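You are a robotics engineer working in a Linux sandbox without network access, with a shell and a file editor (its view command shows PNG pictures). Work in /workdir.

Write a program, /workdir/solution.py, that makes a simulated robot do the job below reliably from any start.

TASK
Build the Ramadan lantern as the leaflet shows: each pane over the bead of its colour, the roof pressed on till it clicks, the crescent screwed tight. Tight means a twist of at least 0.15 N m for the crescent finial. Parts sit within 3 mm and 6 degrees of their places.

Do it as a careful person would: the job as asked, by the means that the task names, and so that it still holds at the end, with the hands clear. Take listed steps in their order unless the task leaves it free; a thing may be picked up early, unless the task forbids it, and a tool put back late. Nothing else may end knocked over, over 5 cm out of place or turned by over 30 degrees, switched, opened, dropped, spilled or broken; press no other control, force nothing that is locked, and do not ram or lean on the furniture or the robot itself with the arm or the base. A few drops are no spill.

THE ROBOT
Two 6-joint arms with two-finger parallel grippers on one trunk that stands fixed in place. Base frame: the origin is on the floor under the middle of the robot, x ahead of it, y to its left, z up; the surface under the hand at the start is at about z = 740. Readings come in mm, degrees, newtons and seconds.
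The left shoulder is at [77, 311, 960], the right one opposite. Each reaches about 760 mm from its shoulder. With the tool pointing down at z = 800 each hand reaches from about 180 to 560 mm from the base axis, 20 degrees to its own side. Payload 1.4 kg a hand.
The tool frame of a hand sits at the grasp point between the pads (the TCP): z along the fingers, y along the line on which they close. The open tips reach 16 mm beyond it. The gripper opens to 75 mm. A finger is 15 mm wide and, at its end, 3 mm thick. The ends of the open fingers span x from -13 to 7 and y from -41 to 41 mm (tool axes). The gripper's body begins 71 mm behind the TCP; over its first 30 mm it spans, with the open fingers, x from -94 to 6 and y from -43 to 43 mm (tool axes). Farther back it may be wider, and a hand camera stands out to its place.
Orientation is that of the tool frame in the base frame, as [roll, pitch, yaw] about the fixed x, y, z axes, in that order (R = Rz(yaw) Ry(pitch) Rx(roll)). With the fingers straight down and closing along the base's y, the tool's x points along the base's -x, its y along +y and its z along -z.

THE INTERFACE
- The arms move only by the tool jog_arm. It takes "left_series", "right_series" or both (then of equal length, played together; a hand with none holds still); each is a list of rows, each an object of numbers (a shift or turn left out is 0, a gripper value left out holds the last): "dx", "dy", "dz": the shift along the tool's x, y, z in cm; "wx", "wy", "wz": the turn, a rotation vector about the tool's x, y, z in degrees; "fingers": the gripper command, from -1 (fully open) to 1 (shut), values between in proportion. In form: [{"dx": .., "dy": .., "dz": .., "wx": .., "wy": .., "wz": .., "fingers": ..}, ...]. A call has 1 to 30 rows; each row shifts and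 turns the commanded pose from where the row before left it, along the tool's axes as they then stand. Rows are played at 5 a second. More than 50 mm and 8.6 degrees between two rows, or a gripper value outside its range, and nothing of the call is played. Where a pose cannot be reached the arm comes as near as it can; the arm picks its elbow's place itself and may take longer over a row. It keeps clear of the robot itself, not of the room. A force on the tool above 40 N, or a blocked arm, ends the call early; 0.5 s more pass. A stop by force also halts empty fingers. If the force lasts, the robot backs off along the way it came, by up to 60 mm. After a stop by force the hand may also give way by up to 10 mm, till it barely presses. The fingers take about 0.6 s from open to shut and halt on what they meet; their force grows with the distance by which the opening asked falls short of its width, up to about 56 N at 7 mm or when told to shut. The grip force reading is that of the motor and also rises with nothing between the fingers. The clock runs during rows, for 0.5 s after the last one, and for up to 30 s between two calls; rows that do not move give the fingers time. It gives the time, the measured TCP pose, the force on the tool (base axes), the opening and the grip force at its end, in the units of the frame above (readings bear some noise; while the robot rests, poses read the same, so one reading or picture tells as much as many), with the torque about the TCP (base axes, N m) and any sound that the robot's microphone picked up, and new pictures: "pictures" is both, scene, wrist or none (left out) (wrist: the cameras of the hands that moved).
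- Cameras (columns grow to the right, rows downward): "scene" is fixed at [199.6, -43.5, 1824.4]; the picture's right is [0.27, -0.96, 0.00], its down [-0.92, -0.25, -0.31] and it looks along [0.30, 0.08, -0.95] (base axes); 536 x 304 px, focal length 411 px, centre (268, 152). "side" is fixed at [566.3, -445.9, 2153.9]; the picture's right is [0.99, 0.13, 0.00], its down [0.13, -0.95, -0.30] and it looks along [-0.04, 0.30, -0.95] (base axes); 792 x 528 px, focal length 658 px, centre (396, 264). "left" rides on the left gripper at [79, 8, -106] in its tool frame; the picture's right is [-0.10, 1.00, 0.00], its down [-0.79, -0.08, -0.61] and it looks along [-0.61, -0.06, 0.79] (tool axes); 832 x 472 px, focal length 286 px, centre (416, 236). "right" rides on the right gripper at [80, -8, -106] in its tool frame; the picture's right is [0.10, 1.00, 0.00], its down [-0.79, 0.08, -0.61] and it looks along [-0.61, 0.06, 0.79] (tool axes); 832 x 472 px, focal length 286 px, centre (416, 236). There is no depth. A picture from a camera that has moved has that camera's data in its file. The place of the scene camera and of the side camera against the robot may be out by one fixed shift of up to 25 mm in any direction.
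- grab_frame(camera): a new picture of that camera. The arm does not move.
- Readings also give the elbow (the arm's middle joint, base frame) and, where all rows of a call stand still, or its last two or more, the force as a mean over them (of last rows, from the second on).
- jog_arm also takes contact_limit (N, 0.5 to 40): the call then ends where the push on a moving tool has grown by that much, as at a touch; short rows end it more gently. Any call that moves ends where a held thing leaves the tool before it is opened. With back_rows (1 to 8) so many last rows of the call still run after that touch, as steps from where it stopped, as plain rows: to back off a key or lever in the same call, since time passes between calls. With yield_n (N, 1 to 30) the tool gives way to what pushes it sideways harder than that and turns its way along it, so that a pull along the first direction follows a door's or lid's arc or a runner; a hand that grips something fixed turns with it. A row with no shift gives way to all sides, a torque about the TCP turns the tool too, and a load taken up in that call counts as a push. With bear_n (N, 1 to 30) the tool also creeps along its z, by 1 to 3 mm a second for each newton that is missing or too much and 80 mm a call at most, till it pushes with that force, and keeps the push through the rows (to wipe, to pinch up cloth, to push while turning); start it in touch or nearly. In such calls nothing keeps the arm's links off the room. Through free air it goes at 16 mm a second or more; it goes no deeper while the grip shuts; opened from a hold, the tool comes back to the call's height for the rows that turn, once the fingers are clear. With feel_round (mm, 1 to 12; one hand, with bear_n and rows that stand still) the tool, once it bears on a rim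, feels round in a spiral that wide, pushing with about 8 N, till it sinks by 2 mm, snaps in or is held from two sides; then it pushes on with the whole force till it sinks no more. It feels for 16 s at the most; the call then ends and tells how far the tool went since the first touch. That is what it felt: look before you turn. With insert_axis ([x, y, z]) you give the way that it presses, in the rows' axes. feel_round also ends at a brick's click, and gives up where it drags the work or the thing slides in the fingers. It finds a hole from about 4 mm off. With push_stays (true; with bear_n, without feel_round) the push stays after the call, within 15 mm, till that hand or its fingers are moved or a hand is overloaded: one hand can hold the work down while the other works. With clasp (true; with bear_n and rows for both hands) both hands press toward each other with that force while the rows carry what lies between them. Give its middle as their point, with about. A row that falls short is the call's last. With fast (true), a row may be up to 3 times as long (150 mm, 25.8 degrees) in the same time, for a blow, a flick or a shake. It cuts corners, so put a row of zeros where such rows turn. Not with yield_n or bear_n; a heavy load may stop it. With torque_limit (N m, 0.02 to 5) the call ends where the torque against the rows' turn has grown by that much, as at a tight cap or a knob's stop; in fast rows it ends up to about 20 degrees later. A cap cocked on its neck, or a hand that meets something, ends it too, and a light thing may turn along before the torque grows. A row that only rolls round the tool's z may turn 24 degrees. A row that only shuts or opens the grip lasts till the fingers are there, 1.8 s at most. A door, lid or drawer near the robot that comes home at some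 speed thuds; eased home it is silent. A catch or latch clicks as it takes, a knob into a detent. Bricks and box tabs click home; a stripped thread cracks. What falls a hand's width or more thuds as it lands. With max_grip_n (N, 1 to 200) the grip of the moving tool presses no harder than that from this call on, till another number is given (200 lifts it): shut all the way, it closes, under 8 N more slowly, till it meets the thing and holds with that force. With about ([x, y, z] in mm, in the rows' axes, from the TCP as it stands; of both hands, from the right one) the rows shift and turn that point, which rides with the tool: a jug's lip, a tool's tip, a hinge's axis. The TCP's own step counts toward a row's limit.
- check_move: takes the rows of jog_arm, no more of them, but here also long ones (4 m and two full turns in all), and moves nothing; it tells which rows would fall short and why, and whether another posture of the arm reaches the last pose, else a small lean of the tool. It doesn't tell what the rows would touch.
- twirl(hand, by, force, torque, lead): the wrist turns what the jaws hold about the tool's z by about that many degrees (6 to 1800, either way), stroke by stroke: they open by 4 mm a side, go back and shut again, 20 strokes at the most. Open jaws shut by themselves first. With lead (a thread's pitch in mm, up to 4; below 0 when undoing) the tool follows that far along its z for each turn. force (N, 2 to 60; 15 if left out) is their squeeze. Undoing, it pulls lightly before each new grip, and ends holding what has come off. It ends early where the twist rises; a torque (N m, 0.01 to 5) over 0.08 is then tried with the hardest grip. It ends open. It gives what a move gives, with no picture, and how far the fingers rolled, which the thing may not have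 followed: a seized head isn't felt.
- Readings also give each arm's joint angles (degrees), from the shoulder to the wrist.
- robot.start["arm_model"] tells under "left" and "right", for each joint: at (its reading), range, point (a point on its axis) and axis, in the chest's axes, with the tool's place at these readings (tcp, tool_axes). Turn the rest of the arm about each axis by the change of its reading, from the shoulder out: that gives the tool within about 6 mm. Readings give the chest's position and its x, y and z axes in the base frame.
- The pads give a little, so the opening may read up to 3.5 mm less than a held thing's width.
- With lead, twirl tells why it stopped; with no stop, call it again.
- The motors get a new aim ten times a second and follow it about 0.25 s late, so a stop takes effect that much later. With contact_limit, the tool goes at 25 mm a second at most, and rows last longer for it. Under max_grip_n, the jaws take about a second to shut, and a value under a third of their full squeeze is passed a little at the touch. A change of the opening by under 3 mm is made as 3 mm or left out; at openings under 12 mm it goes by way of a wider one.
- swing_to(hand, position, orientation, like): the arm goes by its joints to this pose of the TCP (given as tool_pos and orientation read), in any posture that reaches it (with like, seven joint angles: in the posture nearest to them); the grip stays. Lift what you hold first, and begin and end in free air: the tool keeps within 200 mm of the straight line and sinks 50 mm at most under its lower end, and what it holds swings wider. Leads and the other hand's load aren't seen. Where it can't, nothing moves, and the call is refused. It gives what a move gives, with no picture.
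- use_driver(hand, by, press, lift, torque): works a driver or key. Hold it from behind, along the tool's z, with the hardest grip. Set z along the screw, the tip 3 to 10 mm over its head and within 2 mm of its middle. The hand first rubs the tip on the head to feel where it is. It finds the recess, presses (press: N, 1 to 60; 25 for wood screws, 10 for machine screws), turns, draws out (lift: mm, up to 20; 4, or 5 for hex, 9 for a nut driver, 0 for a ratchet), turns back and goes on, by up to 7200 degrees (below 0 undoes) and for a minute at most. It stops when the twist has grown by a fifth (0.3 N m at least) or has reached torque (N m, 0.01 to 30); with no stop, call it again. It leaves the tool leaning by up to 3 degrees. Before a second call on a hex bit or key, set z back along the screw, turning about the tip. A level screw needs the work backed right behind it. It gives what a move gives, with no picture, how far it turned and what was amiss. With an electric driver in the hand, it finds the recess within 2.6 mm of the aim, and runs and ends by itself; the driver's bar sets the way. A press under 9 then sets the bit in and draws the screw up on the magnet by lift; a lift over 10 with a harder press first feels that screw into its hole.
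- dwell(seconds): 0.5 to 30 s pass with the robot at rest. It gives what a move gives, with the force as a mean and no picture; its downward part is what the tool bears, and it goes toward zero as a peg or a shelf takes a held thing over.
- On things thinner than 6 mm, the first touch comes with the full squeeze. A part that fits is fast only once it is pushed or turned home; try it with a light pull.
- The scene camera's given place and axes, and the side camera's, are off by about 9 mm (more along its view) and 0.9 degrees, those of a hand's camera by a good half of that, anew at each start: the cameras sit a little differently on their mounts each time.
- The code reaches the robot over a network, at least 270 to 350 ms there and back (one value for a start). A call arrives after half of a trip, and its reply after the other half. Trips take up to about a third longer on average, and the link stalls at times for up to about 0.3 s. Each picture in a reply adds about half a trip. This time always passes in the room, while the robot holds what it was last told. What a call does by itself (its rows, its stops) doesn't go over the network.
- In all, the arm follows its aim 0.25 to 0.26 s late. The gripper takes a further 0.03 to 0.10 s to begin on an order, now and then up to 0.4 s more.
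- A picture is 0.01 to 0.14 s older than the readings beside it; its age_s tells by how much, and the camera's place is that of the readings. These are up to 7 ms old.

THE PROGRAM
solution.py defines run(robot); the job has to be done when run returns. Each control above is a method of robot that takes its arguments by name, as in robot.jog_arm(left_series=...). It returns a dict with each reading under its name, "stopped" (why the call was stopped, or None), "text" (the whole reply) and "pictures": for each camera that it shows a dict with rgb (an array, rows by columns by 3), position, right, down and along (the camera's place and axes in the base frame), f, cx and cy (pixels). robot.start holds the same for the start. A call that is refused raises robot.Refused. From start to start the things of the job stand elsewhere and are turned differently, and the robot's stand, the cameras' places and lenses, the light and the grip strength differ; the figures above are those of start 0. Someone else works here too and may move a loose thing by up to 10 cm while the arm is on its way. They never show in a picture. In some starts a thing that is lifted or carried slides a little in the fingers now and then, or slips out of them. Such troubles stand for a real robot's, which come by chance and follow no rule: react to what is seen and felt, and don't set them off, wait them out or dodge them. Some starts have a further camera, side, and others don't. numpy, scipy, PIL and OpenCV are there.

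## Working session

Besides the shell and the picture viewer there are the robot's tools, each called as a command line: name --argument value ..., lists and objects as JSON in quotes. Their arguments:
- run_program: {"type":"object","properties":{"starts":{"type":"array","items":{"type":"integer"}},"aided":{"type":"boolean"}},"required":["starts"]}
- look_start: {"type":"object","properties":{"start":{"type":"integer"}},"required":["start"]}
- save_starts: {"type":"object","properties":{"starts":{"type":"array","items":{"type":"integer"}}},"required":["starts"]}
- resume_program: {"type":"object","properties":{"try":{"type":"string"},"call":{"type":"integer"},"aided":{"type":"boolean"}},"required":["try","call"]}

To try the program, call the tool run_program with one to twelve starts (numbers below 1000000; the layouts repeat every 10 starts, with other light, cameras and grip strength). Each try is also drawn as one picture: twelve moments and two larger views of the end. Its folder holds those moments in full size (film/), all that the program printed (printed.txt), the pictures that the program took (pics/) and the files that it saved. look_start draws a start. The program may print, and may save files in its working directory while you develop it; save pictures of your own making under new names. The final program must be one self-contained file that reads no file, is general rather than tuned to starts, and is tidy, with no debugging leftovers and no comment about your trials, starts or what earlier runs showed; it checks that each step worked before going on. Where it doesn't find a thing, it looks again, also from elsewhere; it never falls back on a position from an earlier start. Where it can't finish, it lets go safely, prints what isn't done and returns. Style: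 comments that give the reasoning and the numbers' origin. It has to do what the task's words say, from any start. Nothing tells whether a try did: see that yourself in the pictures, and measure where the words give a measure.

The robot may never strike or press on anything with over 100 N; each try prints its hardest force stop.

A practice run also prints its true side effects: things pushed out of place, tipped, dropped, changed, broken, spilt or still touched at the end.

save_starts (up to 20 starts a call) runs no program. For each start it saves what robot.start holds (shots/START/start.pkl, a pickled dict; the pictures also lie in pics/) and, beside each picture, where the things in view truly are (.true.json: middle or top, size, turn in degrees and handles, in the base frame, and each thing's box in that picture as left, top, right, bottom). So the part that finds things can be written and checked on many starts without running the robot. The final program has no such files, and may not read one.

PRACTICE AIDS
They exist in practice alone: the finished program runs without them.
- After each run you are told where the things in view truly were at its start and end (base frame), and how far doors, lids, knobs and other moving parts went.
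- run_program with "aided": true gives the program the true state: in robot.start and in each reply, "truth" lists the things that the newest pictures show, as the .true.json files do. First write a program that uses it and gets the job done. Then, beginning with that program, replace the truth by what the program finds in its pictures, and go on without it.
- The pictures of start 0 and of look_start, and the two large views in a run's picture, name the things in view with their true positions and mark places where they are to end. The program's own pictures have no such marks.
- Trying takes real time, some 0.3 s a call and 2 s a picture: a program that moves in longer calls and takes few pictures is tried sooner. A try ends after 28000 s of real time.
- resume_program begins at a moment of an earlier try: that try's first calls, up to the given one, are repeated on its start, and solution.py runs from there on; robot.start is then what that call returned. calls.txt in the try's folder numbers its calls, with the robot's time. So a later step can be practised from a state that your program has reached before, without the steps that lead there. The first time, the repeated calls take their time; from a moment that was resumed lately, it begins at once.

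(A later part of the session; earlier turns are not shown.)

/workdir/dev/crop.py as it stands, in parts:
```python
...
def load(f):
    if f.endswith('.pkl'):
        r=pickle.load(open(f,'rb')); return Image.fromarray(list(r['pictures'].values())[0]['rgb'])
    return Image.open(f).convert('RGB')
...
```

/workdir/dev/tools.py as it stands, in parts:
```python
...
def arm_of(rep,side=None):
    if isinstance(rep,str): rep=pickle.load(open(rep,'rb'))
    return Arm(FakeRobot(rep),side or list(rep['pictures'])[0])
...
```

```bash
cd /workdir; cat dev/src/d_arm.py; cat dev/x_collect.py; cat dev/tools.py
```

```text
# ---------------------------------------------------------------- one arm

# Link sizes from robot.start["arm_model"]: the shoulder stands 20 off the first axis, the forearm is
# bent by 13.76 degrees, and the TCP lies 44.5 beside the last axis.
SHOULDER_OUT, UPPER_ARM, FOREARM, FOREARM_BEND, WRIST, HAND, TCP_ASIDE = 20, 264, 252.2, 13.76, 74, 166.1, 44.5
# Friction leaves each joint about this far behind its command (degrees, command less reading at rest).
FRICTION = np.array([0.25, 0.48, 0.42, 0.33, 0.28, 0.26])
OPEN = 75.0


class Arm:
    """Moves one hand by its true pose.

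    Joints here are heading, shoulder, elbow, wrist pitch, wrist yaw and roll, with the same signs for both arms.
    """

    def __init__(self, robot, side):
        self.robot, self.side = robot, side
        left = 1 if side == 'left' else -1
        self.base = np.array([60.6, 300.0 * left, 960.0])
        right, along = unit([-0.0975 * left, 0.995, 0]), unit([-0.609, -0.0597 * left, 0.791])
        self.mount = axes(right, np.cross(along, right), along, [79.5, 8 * left, -106.5])
        self.errors = np.zeros(9)  # see flex()
        self.droop = np.zeros(6)   # what gravity adds to the friction's lag
        self.sightings = []
        self.read(robot.start)
        self.aim = self.reading

    # -- kinematics

    def pose_of(self, q):
        T = shift(*self.base) @ rz(q[0]) @ shift(SHOULDER_OUT) @ ry(q[1]) @ shift(0, 0, UPPER_ARM)
        T = T @ ry(q[2] - FOREARM_BEND) @ shift(0, 0, FOREARM) @ ry(q[3] + FOREARM_BEND) @ shift(0, 0, WRIST)
        return T @ rx(-q[4]) @ rz(q[5]) @ shift(TCP_ASIDE, 0, HAND)

    def joints_of(self, T):
        """The joints for a tool pose, and the room left to the nearest limit (mm of stretch or degrees)."""
        wrist = apply(T, [-TCP_ASIDE, 0, -HAND]) - self.base
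        local = rz(-heading(wrist)) @ T
        yaw = math.degrees(math.asin(np.clip(local[1, 2], -1, 1)))
        pitch = math.atan2(local[0, 2], local[2, 2]) % (2 * math.pi)
        out = norm(wrist[:2]) - SHOULDER_OUT - WRIST * math.sin(pitch)
        up = wrist[2] - WRIST * math.cos(pitch)
        bend = math.acos(np.clip((out ** 2 + up ** 2 - UPPER_ARM ** 2 - FOREARM ** 2) / (2 * UPPER_ARM * FOREARM), -1, 1))
        lean = math.atan2(out, up) - math.atan2(FOREARM * math.sin(bend), UPPER_ARM + FOREARM * math.cos(bend))
        shoulder, elbow, pitch = math.degrees(lean), math.degrees(bend) + FOREARM_BEND, math.degrees(pitch)
        roll = heading((rx(yaw) @ ry(-pitch) @ local)[:, 0])
        q = np.array([heading(wrist), shoulder, elbow, pitch - shoulder - elbow, yaw, roll])
        stretch = UPPER_ARM + FOREARM - math.hypot(out, up)
        return q, min(stretch, *(np.array([120, 88, 170, 88, 88, 118]) - abs(q - [0, 30, 0, 0, 0, 0])))

    def flex(self, q, errors):
        """True less read joints: an offset each, and a give that grows with gravity's lever."""
        upper, fore, hand = np.sin(np.radians([q[1], q[1] + q[2] - FOREARM_BEND, q[1] + q[2] + q[3]]))
        levers = np.array([0.6 * upper + 0.45 * fore + 0.15 * hand, 0.75 * fore + 0.25 * hand, hand])
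        return errors[:6] + np.r_[0, errors[6:] * (levers - 0.6), 0, 0]

    def true_pose(self, q, errors=None):
        return self.pose_of(q + self.flex(q, self.errors if errors is None else errors))

    def joints_for(self, T):
        """What the joints read when the tool truly stands at T."""
        q = self.joints_of(T)[0]
        return q - self.flex(q - self.flex(q, self.errors), self.errors)

    def room(self, T):
        if self.joints_of(T)[1] < -10:
            return self.joints_of(T)[1]
        return min(self.joints_of(T)[1], self.joints_of(self.pose_of(self.joints_for(T)))[1])

    @property
    def tool(self):
        return self.true_pose(self.q)

    # -- talking to the robot

    def read(self, reply):
        roll, pitch, yaw = reply[self.side + '_orientation']
        self.reply = reply
        self.reading = shift(*reply[self.side + '_tool_pos']) @ rz(yaw) @ ry(pitch) @ rx(roll)
        self.q = self.joints_of(self.reading)[0]  # finer than the joint readings, which are rounded
        self.width = reply[self.side + '_width']

    def play(self, commands, width=None, **options):
        """Sends joint commands as rows, 30 to a call. Returns why the robot stopped them, or None."""
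        for first in range(0, len(commands), 30):
            rows = []
            for q in commands[first:first + 30]:
                aim = self.pose_of(q)
                x = amounts(inverse(self.aim) @ aim) / [10, 10, 10, 1, 1, 1]
                rows.append(dict(zip(('dx', 'dy', 'dz', 'wx', 'wy', 'wz'), map(float, x))))
                self.aim = aim
            if width is not None:
                rows[0]['fingers'] = 1 - 2 * float(width) / OPEN
            last = first + 30 >= len(commands)
            sent = {name: value for name, value in options.items() if last or name != 'pictures'}
            self.read(self.robot.jog_arm(**{self.side + '_series': rows}, **sent))
            stopped = self.reply['stopped']
            if stopped:
                if 'now the measured' in stopped:
                    self.aim = self.reading
                return stopped
        return None

    def follow(self, path, pace=1.0, **options):
        """Runs through a fine list of joint readings, leading each joint by its friction."""
        path = np.array([self.q, *path])
        poses = [self.pose_of(q) for q in path]
        moves = np.array([amounts(inverse(a) @ b) for a, b in zip(poses, poses[1:])])
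        # A row takes 50 mm and 8.6 degrees at most; the rest is left for the lead.
        cost = np.maximum(np.linalg.norm(moves[:, :3], axis=1) / 36, np.linalg.norm(moves[:, 3:], axis=1) / 7)
        along = np.r_[0, np.cumsum(cost / pace + 1e-6)]
        # Half-speed rows at both ends keep the soft arm from swinging.
        speeds = np.r_[0.45, np.ones(max(0, math.ceil(along[-1] - 0.75))), 0.3]
        times = np.r_[0, np.cumsum(speeds)] / speeds.sum() * along[-1]
        rows = np.array([np.interp(times, along, joint) for joint in path.T]).T
        lead, commands = np.zeros(6), []
        for before, after in zip(rows, rows[1:]):
            lead = np.where(abs(after - before) > 0.02, np.sign(after - before) * FRICTION, lead)
            commands.append(after + lead + self.droop)
        commands = self.bridge(commands[0]) + commands[1:] + [commands[-1]] * ('pictures' in options)
        stopped = self.play(commands, **options)
        if not stopped:
            missed = np.where(np.ptp(path, axis=0) > 1.5, path[-1] - self.q, 0)
            self.droop = np.clip(self.droop + 0.25 * np.clip(missed, -0.6, 0.6), -2, 2)
        return stopped

    def bridge(self, command):
        """Rows from the present command to this one."""
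        now = self.joints_of(self.aim)[0]
        x = amounts(inverse(self.aim) @ self.pose_of(command))
        return list(np.linspace(now, command, 2 + int(max(norm(x[:3]) / 42, norm(x[3:]) / 7.5)))[1:])

    def go(self, *targets, **options):
        """Straight lines through true tool poses; the wrist turns by its joints, so it never winds up."""
        path, q = [], self.q
        for target in targets:
            if self.room(target) < 1:
                raise Failed('a pose is out of reach')
            start, end = self.true_pose(q)[:3, 3], self.joints_for(target)
            for f in np.linspace(0, 1, 13)[1:]:
                plain = q + f * (end - q)
                T = self.true_pose(plain)
                T[:3, 3] = start + f * (target[:3, 3] - start)
                path.append(self.joints_for(T) if self.room(T) > 1 else plain)
            q = end
        return self.follow(path, **options)

    def hold(self, rows=1, **options):
        return self.play([self.joints_of(self.aim)[0]] * rows, **options)

    def view(self):
        """The newest picture from where the hand stands, taking one if the last reply had none."""
        if self.side not in (self.reply.get('pictures') or {}):
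            self.reply['pictures'] = self.robot.grab_frame(camera=self.side)['pictures']
        view = View(self.reply['pictures'][self.side], self.tool @ self.mount)
        view.blockers.append((hand_shape(self.width), self.tool))
        return view

    def find_camera(self):
        """The camera sits up to a centimetre off its given place; the fingers in its picture tell where."""
        view, hand = self.view(), hand_shape(self.width)
        view.blockers = []
        starts = [shift(x, y, z) for x in (-4, 4) for y in (-5, 0, 5) for z in (-5, 5)]
        fit = max((view.fit(hand, self.tool @ s, 8, (6, 6, 6, 0.4, 0.4, 0.4), solid=False) for s in starts),
                  key=lambda f: f.score)
        if fit.score > 0.7:
            self.mount = inverse(fit.pose) @ view.camera
        return fit

    def calibrate(self, seen, info, group):
        """Refits the joints' errors with one more sighting of the frame, which stands level on the table.

        seen is its pose against the camera; sightings of one group show it at the same place.
        """
        noise = np.linalg.inv(info + 1e-6 * np.eye(6)) + np.diag([1, 1, 1, 0.06, 0.06, 0.06])
        self.sightings.append((self.q, self.mount @ seen, np.linalg.cholesky(np.linalg.inv(noise)).T, group))
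        places = {g: self.true_pose(q) @ T for q, T, _, g in self.sightings}

        def misfit(x):
            out = [x[:9] / [0.5, 2, 2, 2.5, 2.5, 2.5, 1.5, 1.5, 1.5]]  # the task gives 2 to 6 degrees in all
            for q, T, weight, g in self.sightings:
                dx, dy, yaw = x[9:].reshape(-1, 3)[list(places).index(g)]
                level = shift(places[g][0, 3] + dx, places[g][1, 3] + dy, TABLE) @ rz(heading(places[g][:, 0]) + yaw)
                out.append(weight @ amounts(inverse(level) @ self.true_pose(q, x[:9]) @ T))
            return np.concatenate(out)

        self.errors = least_squares(misfit, np.r_[self.errors, np.zeros(3 * len(places))], loss='soft_l1',
                                    f_scale=2, ftol=1e-3).x[:9]
def outlook(target,distance,azimuth,elevation,row=17):
    R=rz(azimuth)@ry(90+elevation+row)
    return shift(*target)@rz(azimuth)@ry(90+elevation)@shift(0,0,-distance)@ry(row)@shift(-80,0,106)
def run(robot):
    t0=time.time(); rng=np.random.default_rng(1); data=[]
    A={s:Arm(robot,s) for s in ('right','left')}
    for a in A.values(): print(a.side,a.find_camera().score,a.mount[:3,3])
    park=lambda a:a.go(shift(250,a.base[1]*1.2,1010)@ry(160))
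    park(A['left'])
    tr=truth(robot.start,'frame')[0]; F={s:tpose(tr) for s in A}
    def look(a,T,group,width=None):
        a.go(T,pictures='wrist',width=width); v=a.view()
        f=v.fit(FRAME,F[a.side],3)
        if f.score<.8: f=max([f]+[v.fit(FRAME,c,6,(20,20,15,4,4,6)) for c in v.search(FRAME,[shift(0,0,TABLE)@rz(y) for y in range(0,60,6)],F[a.side][:2,3],60)],key=lambda f:f.score)
        seen=inverse(v.camera)@f.pose; e=amounts(inverse(F[a.side])@f.pose); e[5]=wrap(e[5],60)
        if f.score>.7: a.calibrate(seen,f.info,group); F[a.side]=a.tool@a.mount@seen
        rep=dict(a.reply); rep['pictures']={a.side:rep['pictures'][a.side]}
        data.append((a.side,group,rep,seen,f,a.mount))
        print(a.side[0],'%.0f'%rep['time'],round(f.score,2),f.count,e,'miss',(a.true_pose(a.q)[:3,3]-T[:3,3]).round(0))
    def views(a,n,group):
        k=0
        while k<n:
            c=F[a.side][:3,3]+[0,0,60]; h=heading(c-a.base)
            T=outlook(c,rng.uniform(230,360),h+rng.uniform(-70,70),rng.uniform(35,75))@rz(rng.uniform(-15,15))
            if a.room(T)<15 or T[2,3]<930 or T[2,3]>1080 or apply(T,[80,0,-106])[2]<900 or T[0,3]<170 or T[1,3]*np.sign(a.base[1])<-120: continue
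            look(a,T,group,rng.choice([75,52,24,2])); k+=1
        print(a.errors,show(F[a.side]),truth(a.reply,'frame'))
    a=A['right']; views(a,5,0)
    # drag
    goal=np.array([300,0,TABLE]); c=F['right']; h=heading(c[:3,3]-(a.base+goal)/2)
    k=min(range(6),key=lambda k:abs(wrap(heading((c@rz(60*k))[:,0])-h-180)))
    G=c@rz(60*k)@shift(59,0,112)@rz(180)@ry(155)
    a.go(shift(0,0,70)@G,width=50); look(a,shift(0,0,45)@G,0)
    c=F['right']; k=min(range(6),key=lambda k:abs(wrap(heading((c@rz(60*k))[:,0])-h-180)))
    G=c@rz(60*k)@shift(59,0,112)@rz(180)@ry(155)
    a.go(G,pace=.5); a.hold(1,width=0,max_grip_n=40,pictures='wrist'); print('grip',a.width,a.reply['right_finger_force'])
    G=a.tool; E=shift(*(goal-c[:3,3]))@shift(0,0,2)@G
    print(a.go(E,pace=.5,pictures='wrist'),a.width,a.reply['right_ft_force'],truth(a.reply,'frame'))
    a.hold(1,width=50); a.go(shift(0,0,80)@a.tool)
    F['right']=shift(*(goal-c[:3,3]))@c; F['left']=F['right']
    views(a,9,1); park(a); views(A['left'],11,1); park(A['left'])
    pickle.dump(data,open('data.pkl','wb')); print('wall',t0,time.time())

def overlay(view,things,box=None,sc=3,solid=True):
    E=[view.edges(s,T,solid=solid)[1:3] for s,T in things]; U=np.concatenate([e[0] for e in E])
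    if box is None: box=(*np.maximum(U.min(0)-15,0).astype(int),*(U.max(0)+15).astype(int)) if len(U) else (0,0,832,472)
    img=cv2.resize((255*(view.rgb[box[1]:box[3],box[0]:box[2]]/255.)**.7).astype(np.uint8),None,fx=sc,fy=sc,interpolation=cv2.INTER_CUBIC)
    for (u,n),col in zip(E,[(0,255,255),(255,0,255),(255,255,255),(0,255,0)]*9):
        for a,b in zip(u,n):
            q=(a-box[:2]+.5)*sc-.5; t=np.array([b[1],-b[0]])*1.5
            cv2.line(img,tuple(((q-t)*16).astype(int)),tuple(((q+t)*16).astype(int)),col,1,cv2.LINE_AA,4)
    return img
def sheet(ims,nc,out):
    w=max(i.shape[1] for i in ims); h=max(i.shape[0] for i in ims); W=np.zeros((h*((len(ims)+nc-1)//nc),w*nc,3),np.uint8)
    for k,i in enumerate(ims): W[(k//nc)*h:(k//nc)*h+i.shape[0],(k%nc)*w:(k%nc)*w+i.shape[1]]=i
    cv2.imwrite(out,W[...,::-1])
class FakeRobot:
    def __init__(s,rep): s.start=rep
def arm_of(rep,side=None):
    if isinstance(rep,str): rep=pickle.load(open(rep,'rb'))
    return Arm(FakeRobot(rep),side or list(rep['pictures'])[0])
def truth(rep,name): return [t for t in rep.get('truth',[]) if name in t['name']]
def tpose(t): return shift(*t['centre'])@rz(t['yaw'])@rx(t['tilt'])@shift(0,0,-t['size'][2]/2)
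def show(T): return '[%.1f %.1f %.1f | yaw %.1f tilt %.1f]'%(*T[:3,3],heading(T[:,0]),angle(T[:3,2],UP))
```

```bash
cd /workdir; ls runs; ls shots; cat dev/lib.py; cat dev/t1.py; cat dev/crop.py; ls start0/pics; cat shots/0/pics/*scene.true.json | head -c 6000
```

```text
002_start3
003_start0
004_start7
006_start27
007_start27
008_start1
008_start4
009_start101
009_start102
009_start103
0
1
10
11
12
13
14
15
16
17
18
19
2
27
28
3
37
38
4
47
48
5
57
58
6
67
7
77
8
87
9
97
import glob as _g, os as _o, pickle, time, sys
for _f in sorted(_g.glob('/workdir/dev/src/[a-e]_*.py')): exec(compile(open(_f).read(),_f,'exec'))
np.set_printoptions(precision=2,suppress=True,linewidth=200)
exec(open('/workdir/dev/tools.py').read())
from lib import *
ims=[]
for k in (0,1,4,2):
    a=arm_of('../runs/007_start27/pane%d.pkl'%k); a.find_camera(); v=a.view(); th=[]
    for c in GLASS_TONES:
        S=RACKED_PANES[c]; t=time.time()
        C=v.search(S,[shift(0,0,752)@rz(y) for y in range(0,180,15)],(500,220),200,keep=10); t1=time.time()-t
        F=sorted((v.fit(S,T,4,(15,15,6,3,3,8)) for T in C),key=lambda f:-f.score); got=[]
        for f in F:
            if f.score and all(norm(f.pose[:3,3]-g.pose[:3,3])>25 for g in got): got.append(f)
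        print(k,c,'%.1f %.1f'%(t1,time.time()-t),[(round(f.score,2),f.count,show(f.pose)) for f in got[:3]]); th+=[(S,f.pose) for f in got[:2]]
    S=HELD_UP_CANDLE; F=sorted((v.fit(S,T,4,(15,15,6,3,3,1)) for T in v.search(S,[shift(0,0,752)],(500,220),200,keep=4)),key=lambda f:-f.score)
    print([(round(f.score,2),f.count,show(f.pose)) for f in F if f.score]); th.append((S,F[0].pose))
    ims.append(overlay(v,th,(240,0,680,290),2))
sheet(ims,2,'../pics/m.png')
import sys,pickle
from PIL import Image
def load(f):
    if f.endswith('.pkl'):
        r=pickle.load(open(f,'rb')); return Image.fromarray(list(r['pictures'].values())[0]['rgb'])
    return Image.open(f).convert('RGB')
# crop.py out scale ncol gamma file:x0,y0,x1,y1 ...
out=sys.argv[1]; sc=float(sys.argv[2]); nc=int(sys.argv[3]); gam=float(sys.argv[4]); ims=[]
for a in sys.argv[5:]:
    f,_,b=a.partition(':'); im=load(f)
    if b: im=im.crop(tuple(map(int,b.split(','))))
    im=im.point(lambda v:int(255*(v/255)**gam))
    ims.append(im.resize((int(im.width*sc),int(im.height*sc)),Image.BICUBIC))
w=max(i.width for i in ims); h=max(i.height for i in ims)
W=Image.new('RGB',(w*nc,h*((len(ims)+nc-1)//nc)))
for k,i in enumerate(ims): W.paste(i,((k%nc)*w,(k//nc)*h))
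W.save(out)
000_left.json
000_left.png
000_right.json
000_right.png
000_scene.json
000_scene.png
000_side.json
000_side.png
{"time_s": 0.0, "things": [{"name": "lantern frame", "centre": [550.0, 26.0, 804.0], "size": [173.0, 150.0, 128.0], "yaw": -114.0, "tilt": 0, "foot_top_z": [740.0, 868.0], "box": [245, 111, 302, 180]}, {"name": "tall wax candle", "centre": [460.0, 317.0, 795.0], "size": [20.0, 20.0, 86.0], "yaw": -82.0, "tilt": 0, "foot_top_z": [752.0, 838.0], "box": [153, 141, 167, 156]}, {"name": "red pane", "centre": [524.0, 326.0, 803.0], "size": [52.0, 4.0, 102.0], "yaw": -82.0, "tilt": 0, "foot_top_z": [752.0, 854.0], "box": [150, 117, 177, 132]}, {"name": "green pane", "centre": [513.0, 402.0, 803.0], "size": [52.0, 4.0, 102.0], "yaw": -82.0, "tilt": 0, "foot_top_z": [752.0, 854.0], "box": [122, 114, 150, 129]}, {"name": "blue pane", "centre": [535.0, 251.0, 803.0], "size": [52.0, 4.0, 102.0], "yaw": -82.0, "tilt": 0, "foot_top_z": [752.0, 854.0], "box": [179, 120, 204, 135]}, {"name": "red pane", "centre": [585.0, 412.0, 803.0], "size": [52.0, 4.0, 102.0], "yaw": -82.0, "tilt": 0, "foot_top_z": [752.0, 854.0], "box": [128, 89, 155, 106]}, {"name": "green pane", "centre": [607.0, 262.0, 803.0], "size": [52.0, 4.0, 102.0], "yaw": -82.0, "tilt": 0, "foot_top_z": [752.0, 854.0], "box": [184, 95, 208, 111]}, {"name": "blue pane", "centre": [596.0, 337.0, 803.0], "size": [52.0, 4.0, 102.0], "yaw": -82.0, "tilt": 0, "foot_top_z": [752.0, 854.0], "box": [156, 92, 181, 108]}, {"name": "copper dome", "centre": [562.0, -397.0, 773.0], "size": [56.0, 56.0, 42.0], "yaw": 117.0, "tilt": 0, "foot_top_z": [752.0, 794.0], "box": [416, 170, 438, 192]}, {"name": "lantern roof", "centre": [512.0, -251.0, 808.0], "size": [141.0, 122.0, 112.0], "yaw": -111.0, "tilt": 0, "foot_top_z":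 [752.0, 864.0], "box": [360, 161, 393, 200]}, {"name": "crescent finial", "centre": [427.0, -448.0, 749.0], "size": [32.0, 24.0, 54.0], "yaw": 22.0, "tilt": 106, "foot_top_z": [730.0, 767.0], "box": [425, 229, 446, 241]}, {"name": "roof board", "centre": [493.0, -281.0, 746.0], "size": [260.0, 180.0, 12.0], "yaw": -77.0, "tilt": 0, "foot_top_z": [740.0, 752.0], "box": [355, 164, 430, 231]}, {"name": "pane board", "centre": [529.0, 327.0, 756.0], "size": [230.0, 200.0, 32.0], "yaw": -82.0, "tilt": 0, "foot_top_z": [740.0, 772.0], "box": [122, 97, 215, 170]}]}
```

View /workdir/start0/pics/000_side.png

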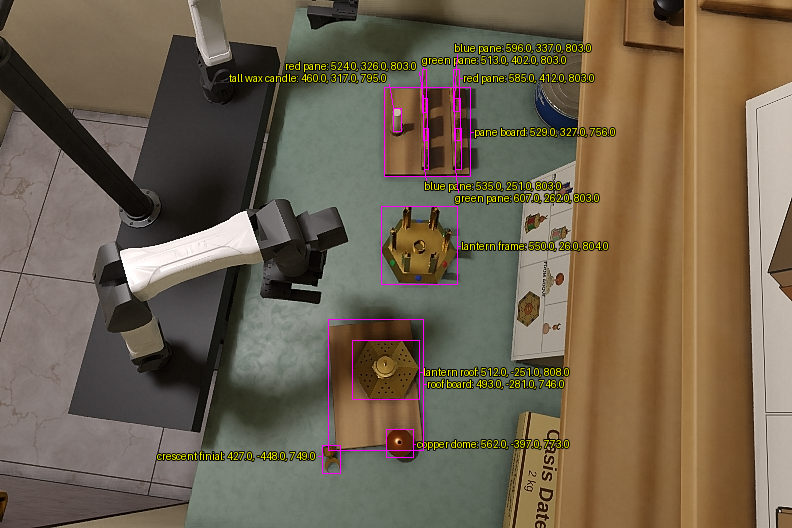

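```bash
cd /workdir; python - <<'E'
import json,glob
for s in [0,1,2,3,4,5,6,7,8,9,10,11,12,13,14,15,16,17,18,19]:
    f=glob.glob(f'shots/{s}/pics/*scene.true.json')[0]
    T=json.load(open(f))['things']
    print(s,'side' if glob.glob(f'shots/{s}/pics/*side.png') else '    ',' | '.join('%s %d,%d,%d y%d t%d'%(t['name'].split()[-1][:6] if 'board' not in t['name'] else t['name'][:4]+'B',*t['centre'],t['yaw'],t['tilt']) for t in T if 'pane' not in t['name'] or 'board' in t['name']))
E
cat runs/009_start102/calls.txt | head -20 | cut -c1-300; ls runs/009_start102 runs/009_start102/pics | head -40
```

```text
0 side frame 550,26,804 y-114 t0 | candle 460,317,795 y-82 t0 | dome 562,-397,773 y117 t0 | roof 512,-251,808 y-111 t0 | finial 427,-448,749 y22 t106 | roofB 493,-281,746 y-77 t0 | paneB 529,327,756 y-82 t0
1 side frame 557,27,804 y81 t0 | candle 405,374,795 y-91 t0 | dome 504,-382,768 y42 t22 | roof 492,-185,808 y-87 t0 | finial 432,-379,756 y8 t124 | paneB 475,373,756 y-91 t0 | roofB 495,-237,746 y-87 t0
2 side frame 526,-15,804 y114 t0 | candle 459,323,795 y-84 t0 | dome 436,-422,768 y-24 t20 | roof 486,-247,808 y139 t0 | finial 510,-383,761 y-16 t106 | roofB 535,-300,746 y-90 t0 | paneB 529,331,756 y-84 t0
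3 side frame 564,-31,804 y-11 t0 | candle 406,275,795 y-80 t0 | dome 515,-321,773 y-173 t0 | roof 401,-477,803 y-64 t6 | finial 378,-323,753 y56 t88 | paneB 475,287,756 y-80 t0 | roofB 485,-346,746 y-84 t0
4 side frame 516,-16,804 y88 t0 | candle 412,324,795 y-85 t0 | dome 518,-421,773 y-132 t0 | roof 396,-270,808 y-59 t0 | finial 384,-438,749 y-109 t106 | roofB 485,-300,746 y-90 t0 | paneB 482,331,756 y-85 t0
5 side frame 521,-134,804 y-140 t0 | candle 452,175,795 y-91 t0 | dome 596,-596,768 y47 t22 | roof 465,-392,808 y127 t0 | finial 426,-553,749 y-10 t106 | roofB 535,-450,746 y-90 t0 | paneB 522,174,756 y-91 t0
6 side frame 557,13,804 y-72 t0 | candle 408,305,795 y-94 t0 | dome 530,-418,773 y-118 t0 | roof 393,-300,807 y-121 t9 | finial 415,-485,753 y-129 t88 | roofB 489,-359,746 y-97 t0 | paneB 478,299,756 y-94 t0
7 side frame 420,-155,804 y116 t0 | candle 412,203,795 y-86 t0 | dome 504,-575,773 y171 t0 | roof 505,-421,808 y-101 t0 | finial 410,-515,761 y-166 t106 | paneB 482,208,756 y-86 t0 | roofB 496,-473,746 y-101 t0
8 side frame 464,-145,804 y147 t0 | candle 406,188,795 y-85 t0 | dome 549,-572,773 y25 t2 | roof 436,-395,808 y145 t0 | finial 576,-412,753 y-105 t87 | paneB 476,194,756 y-85 t0 | roofB 482,-452,746 y-95 t0
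9 side frame 527,-68,804 y47 t0 | candle 411,290,795 y-81 t0 | dome 508,-488,768 y89 t20 | roof 517,-289,808 y-174 t0 | finial 408,-404,757 y-56 t119 | paneB 481,301,756 y-81 t0 | roofB 501,-339,746 y-94 t0
10 side frame 550,26,804 y-114 t0 | candle 460,317,795 y-82 t0 | dome 562,-397,773 y117 t0 | roof 512,-251,808 y-111 t0 | finial 427,-448,749 y22 t106 | roofB 493,-281,746 y-77 t0 | paneB 529,327,756 y-82 t0
11 side frame 557,27,804 y81 t0 | candle 405,374,795 y-91 t0 | dome 504,-382,768 y42 t22 | roof 492,-185,808 y-87 t0 | finial 432,-379,756 y8 t124 | roofB 495,-237,746 y-87 t0 | paneB 475,373,756 y-91 t0
12 side frame 526,-15,804 y114 t0 | candle 459,324,795 y-84 t0 | dome 436,-422,768 y-24 t20 | roof 486,-247,808 y139 t0 | finial 510,-383,761 y-16 t106 | paneB 529,331,756 y-84 t0 | roofB 535,-300,746 y-90 t0
13 side frame 564,-31,804 y-11 t0 | candle 406,275,795 y-80 t0 | dome 515,-321,773 y-173 t0 | roof 401,-477,803 y-64 t6 | finial 378,-323,753 y56 t88 | paneB 475,287,756 y-80 t0 | roofB 485,-346,746 y-84 t0
14 side frame 516,-16,804 y88 t0 | candle 412,324,795 y-85 t0 | dome 518,-421,773 y-132 t0 | roof 396,-270,808 y-59 t0 | finial 384,-438,749 y-109 t106 | paneB 482,331,756 y-85 t0 | roofB 485,-300,746 y-90 t0
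15 side frame 521,-134,804 y-140 t0 | candle 452,175,795 y-91 t0 | dome 596,-596,768 y47 t22 | roof 465,-392,808 y127 t0 | finial 426,-553,749 y-10 t106 | paneB 522,174,756 y-91 t0 | roofB 535,-450,746 y-90 t0
16 side frame 557,13,804 y-72 t0 | candle 408,305,795 y-94 t0 | dome 530,-418,773 y-118 t0 | roof 393,-300,807 y-121 t9 | finial 415,-485,753 y-129 t88 | roofB 489,-359,746 y-97 t0 | paneB 478,299,756 y-94 t0
17 side frame 420,-155,804 y116 t0 | candle 412,203,795 y-86 t0 | dome 504,-575,773 y171 t0 | roof 505,-422,808 y-101 t0 | finial 410,-515,761 y-166 t106 | paneB 482,208,756 y-86 t0 | roofB 496,-473,746 y-101 t0
18 side frame 464,-145,804 y147 t0 | candle 406,188,795 y-85 t0 | dome 549,-572,773 y25 t2 | roof 436,-395,808 y145 t0 | finial 576,-412,753 y-105 t87 | roofB 482,-452,746 y-95 t0 | paneB 476,194,756 y-85 t0
19 side frame 527,-68,804 y47 t0 | candle 411,290,795 y-81 t0 | dome 508,-488,768 y89 t20 | roof 517,-289,808 y-174 t0 | finial 408,-404,757 y-56 t119 | paneB 481,301,756 y-81 t0 | roofB 501,-339,746 y-94 t0
1 2.1 s jog_arm
2 5.7 s jog_arm
3 11.1 s jog_arm
4 15.7 s jog_arm
5 18.6 s jog_arm
6 21.5 s jog_arm
7 26.0 s jog_arm
8 27.5 s jog_arm
9 30.4 s jog_arm
10 32.9 s jog_arm
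11 36.9 s jog_arm
12 38.7 s jog_arm
13 40.3 s jog_arm
14 42.4 s jog_arm
15 47.8 s jog_arm
16 52.2 s jog_arm
17 55.4 s jog_arm
18 59.7 s jog_arm
19 63.8 s jog_arm
20 68.2 s jog_arm
runs/009_start102:
calls.txt
data.pkl
film
film.png
pics
printed.txt
solution.py

runs/009_start102/pics:
000_left.json
000_left.png
000_right.json
000_right.png
000_scene.json
000_scene.png
000_side.json
000_side.png
002_right.json
002_right.png
004_right.json
004_right.png
006_right.json
006_right.png
007_right.json
007_right.png
009_right.json
009_right.png
012_right.json
012_right.png
014_right.json
014_right.png
016_right.json
016_right.png
020_right.json
020_right.png
021_right.json
021_right.png
023_right.json
023_right.png
```

```bash
cd /workdir; python dev/crop.py pics/m.png 1 3 0.8 $(for s in 0 1 2 3 4 5 6 7 8; do echo shots/$s/pics/000_scene.png; done); ls shots/1/pics
```

```text
000_left.json
000_left.png
000_left.true.json
000_right.json
000_right.png
000_right.true.json
000_scene.json
000_scene.png
000_scene.true.json
000_side.json
000_side.png
000_side.true.json
```

View /workdir/pics/m.png

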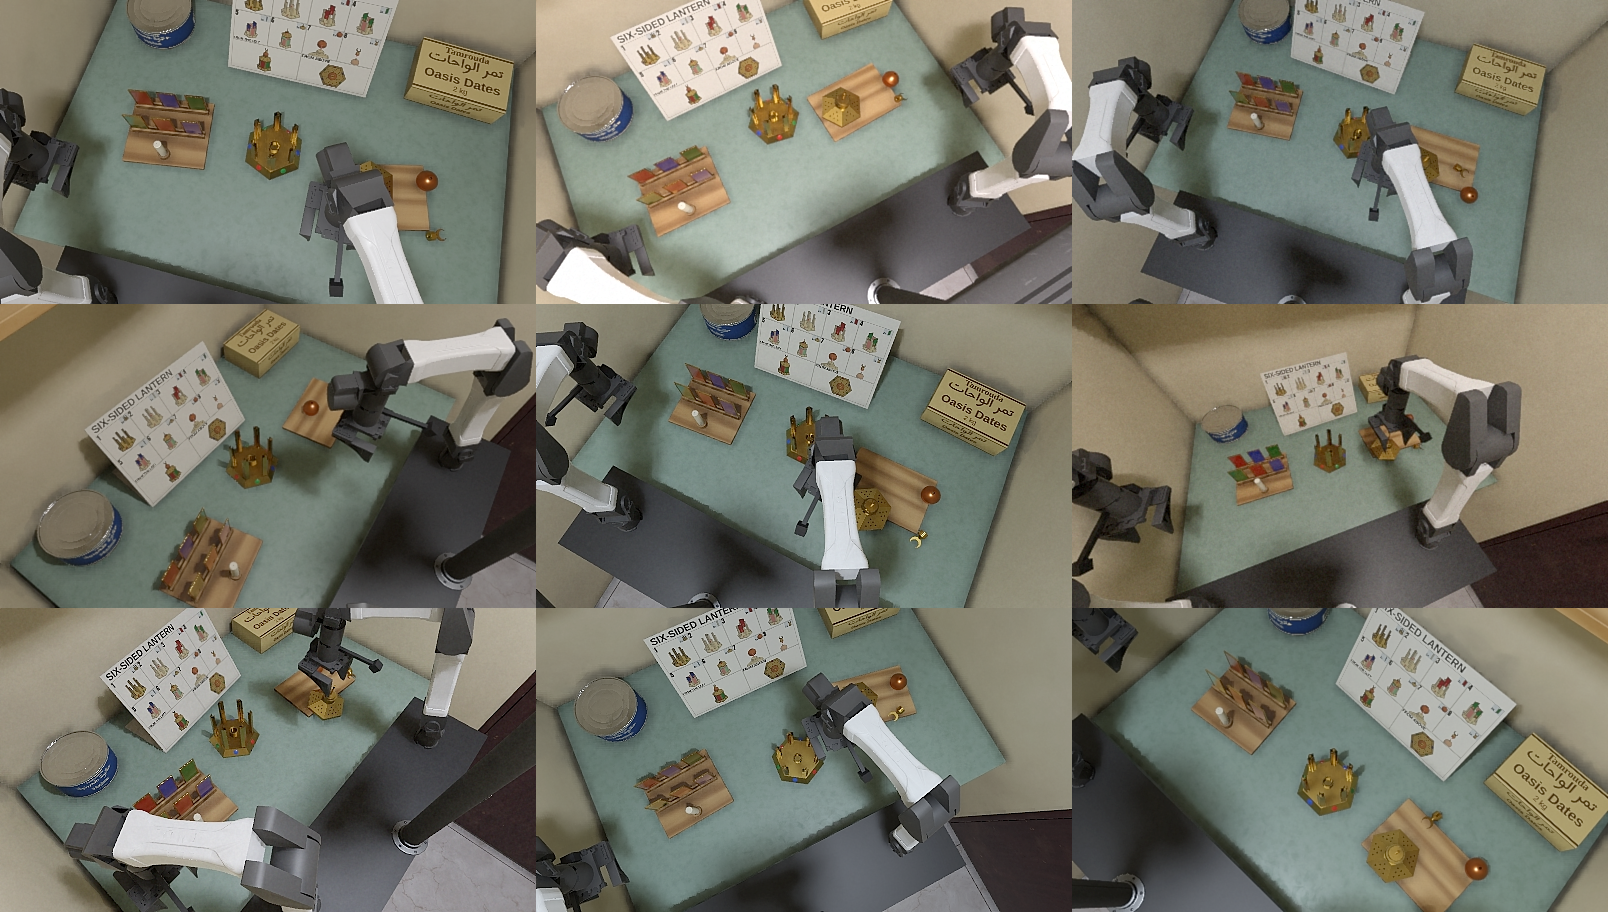

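```bash
cd /workdir; cut -c1-170 runs/009_start102/printed.txt | head -24; cut -c1-170 runs/009_start103/printed.txt | head -20; cd dev; python - <<'E'
from lib import *
a=arm_of('../shots/0/start.pkl','right')
print(a.reply['text'][:3000])
print([k for k in a.reply])
E
```

```text
right 0.9280256504742583 [  84.52   -7.23 -108.6 ]
left 0.9602101236792364 [  84.3    13.96 -115.19]
r 6 0.7 589 [ -2.6  -11.56   0.48  -2.95   0.8   -0.33] miss [-10.   0.   2.]
r 11 0.69 490 [ 4.14 -1.51  3.16  0.1  -0.93  0.05] miss [-0.  0. -4.]
r 16 0.7 505 [ 2.47 -1.94  0.72  0.3  -0.14 -0.29] miss [ 1. -0. -3.]
r 19 0.74 493 [ 0.93 -0.18  0.02 -0.04 -0.03 -0.1 ] miss [-0. -2.  2.]
r 22 0.7 573 [-0.23  0.36 -1.05 -0.19 -0.03  0.11] miss [-2.  1.  1.]
[ 0.   -0.24  0.28  1.65  1.87  1.23  0.09  0.19  0.33] [518.2 -6.3 739.2 | yaw 53.1 tilt 0.1] [{'name': 'lantern frame', 'centre': [526.0, -15.0, 804.0], 'size': [173.0,
r 28 0.74 394 [ 1.47 -2.79  3.89  0.23 -0.74 -0.22] miss [ 1.  0. -5.]
grip 20.2 33.2
None 20.2 [5.1, 2.4, -0.8] [{'name': 'lantern frame', 'centre': [327.0, -7.0, 804.0], 'size': [173.0, 150.0, 128.0], 'yaw': 114.0, 'tilt': 0, 'foot_top_z': [740.0, 868.0]
r 42 0.69 545 [ 18.22 -11.61   7.48   0.64  -0.3    0.81] miss [-8.  1. -3.]
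r 48 0.72 587 [ 15.34 -15.33   3.47  -0.16  -0.26   0.35] miss [-12.  -5.  -2.]
r 52 0.71 539 [2.23 0.29 0.03 0.25 0.36 0.38] miss [-13.  -5.  -2.]
r 55 0.77 630 [-0.44 -1.26  0.93  0.17 -0.41 -0.2 ] miss [-7. -7.  2.]
r 60 0.75 628 [-1.5   1.11 -0.73 -0.23  0.2  -0.02] miss [-7. -4.  4.]
r 64 0.73 473 [ 0.76 -0.73  1.43 -0.01  0.01 -0.07] miss [-5. -4.  1.]
r 68 0.75 474 [ 1.51  0.56  1.66  0.51 -0.48  0.41] miss [-5. -4. -2.]
r 72 0.73 503 [ 0.54  0.94 -0.39 -0.22  0.28 -0.14] miss [-5. -6. -4.]
r 77 0.72 498 [-0.17 -0.46 -0.46 -0.09 -0.25 -0.03] miss [-6. -3.  0.]
[-0.38 -0.22  0.72  1.74  1.99 -0.46 -0.08 -1.04 -0.43] [321.9 -3.0 740.8 | yaw -5.2 tilt 0.1] [{'name': 'lantern frame', 'centre': [327.0, -7.0, 804.0], 'size': [173.0, 
l 86 0.74 615 [ -4.82 -46.59   6.05  -4.49   0.27  -1.31] miss [-14.  12.  -2.]
l 91 0.72 502 [ 5.78 -3.86  2.23  0.58 -0.54  0.28] miss [ 2. -7. -2.]
l 96 0.74 608 [ 0.74  1.64 -2.18 -0.19  0.03 -0.12] miss [1. 0. 1.]
right 0.9926346229763586 [  77.54   -8.73 -106.68]
left 0.972926329221798 [  81.4     6.94 -104.  ]
r 5 0.88 502 [ 0.34  5.56  1.18  2.48  0.47 -3.  ] miss [-0. -6. -0.]
r 8 0.94 442 [-5.29  3.72 -2.5   0.15  1.29 -0.09] miss [ 8.  3. -2.]
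r 10 0.95 444 [-0.52  0.92 -0.53  0.23 -0.12  0.2 ] miss [-1. -2.  1.]
r 13 0.94 569 [-0.01  1.19  0.74 -0.3   0.05  0.01] miss [-0. -1. -3.]
r 16 0.91 621 [ 0.17 -1.14 -0.96 -0.16  0.02  0.11] miss [-1. -1. -0.]
[ 0.    1.06 -1.37  1.04 -0.99 -3.22 -0.25  0.07  0.82] [567.3 -33.2 739.3 | yaw -11.4 tilt 0.1] [{'name': 'lantern frame', 'centre': [564.0, -31.0, 804.0], 'size': [173.
r 19 0.91 398 [ 0.51 -1.81  1.81  0.15 -0.15 -0.19] miss [-1. -1. -6.]
grip 20.2 35.6
None 20.2 [5.4, 3.1, 1.0] [{'name': 'lantern frame', 'centre': [317.0, -1.0, 804.0], 'size': [173.0, 150.0, 128.0], 'yaw': -10.0, 'tilt': 0, 'foot_top_z': [740.0, 868.0]}
r 34 0.92 601 [17.67  5.79  2.57  0.58  0.27  1.47] miss [-2. -2. -1.]
r 38 0.93 499 [ 0.1  -0.88  0.03  0.02 -0.14 -0.36] miss [-0. -0.  1.]
r 43 0.95 568 [-0.27  2.59 -1.05  0.5  -0.48  0.22] miss [0. 0. 1.]
r 47 0.91 542 [ 0.93 -2.38  1.54 -0.66  0.34 -0.17] miss [0. 1. 0.]
r 51 0.94 488 [-1.48  1.26 -1.43  0.53 -0.01  0.03] miss [ 0. -0. -0.]
r 53 0.93 479 [ 0.01  2.71  0.07  0.19 -0.1   0.18] miss [-1.  2. -2.]
r 56 0.91 588 [ 1.05 -2.7   0.62 -0.44  0.08 -0.11] miss [ 0.  0. -1.]
r 59 0.91 558 [-1.3  -0.96  0.11  0.05  0.42 -0.29] miss [-1. -0. -0.]
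r 62 0.93 608 [ 0.75  0.23  0.85 -0.23 -0.12  0.17] miss [-1.  0. -1.]
time: 0.0
left_tool_pos: [261.4, 469.5, 972.8]
left_orientation: [179.8, -0.2, -180.0]
left_ft_force: [0.3, 0.4, -0.2]
left_wrist_torque: [0.04, 0.03, -0.01]
left_width: 75.0
left_finger_force: 0.0
left_joint angles: [-34.5, 5.8, 0.0, 100.2, 74.1, 90.3, -34.4]
left_elbow: [98.1, 325.9, 1223.1]
right_tool_pos: [301.0, -142.1, 1020.4]
right_orientation: [179.6, -0.1, -179.9]
right_ft_force: [-0.2, 0.1, 0.0]
right_wrist_torque: [-0.01, -0.01, -0.01]
right_width: 75.0
right_finger_force: 0.1
right_joint angles: [28.8, 12.4, 0.0, 81.6, 85.9, 89.6, 28.7]
right_elbow: [127.0, -262.8, 1218.0]
chest position: [0.0, -0.0, 960.0]
chest axes: [[1.0, -0.0002, 0.0], [0.0002, 1.0, 0.0], [0.0, 0.0, 1.0]]
['stopped', 'text', 'time', 'left_tool_pos', 'left_orientation', 'left_ft_force', 'left_wrist_torque', 'left_width', 'left_finger_force', 'left_joint angles', 'left_elbow', 'right_tool_pos', 'right_orientation', 'right_ft_force', 'right_wrist_torque', 'right_width', 'right_finger_force', 'right_joint angles', 'right_elbow', 'chest position', 'chest axes', 'pictures', 'arm_model']
```

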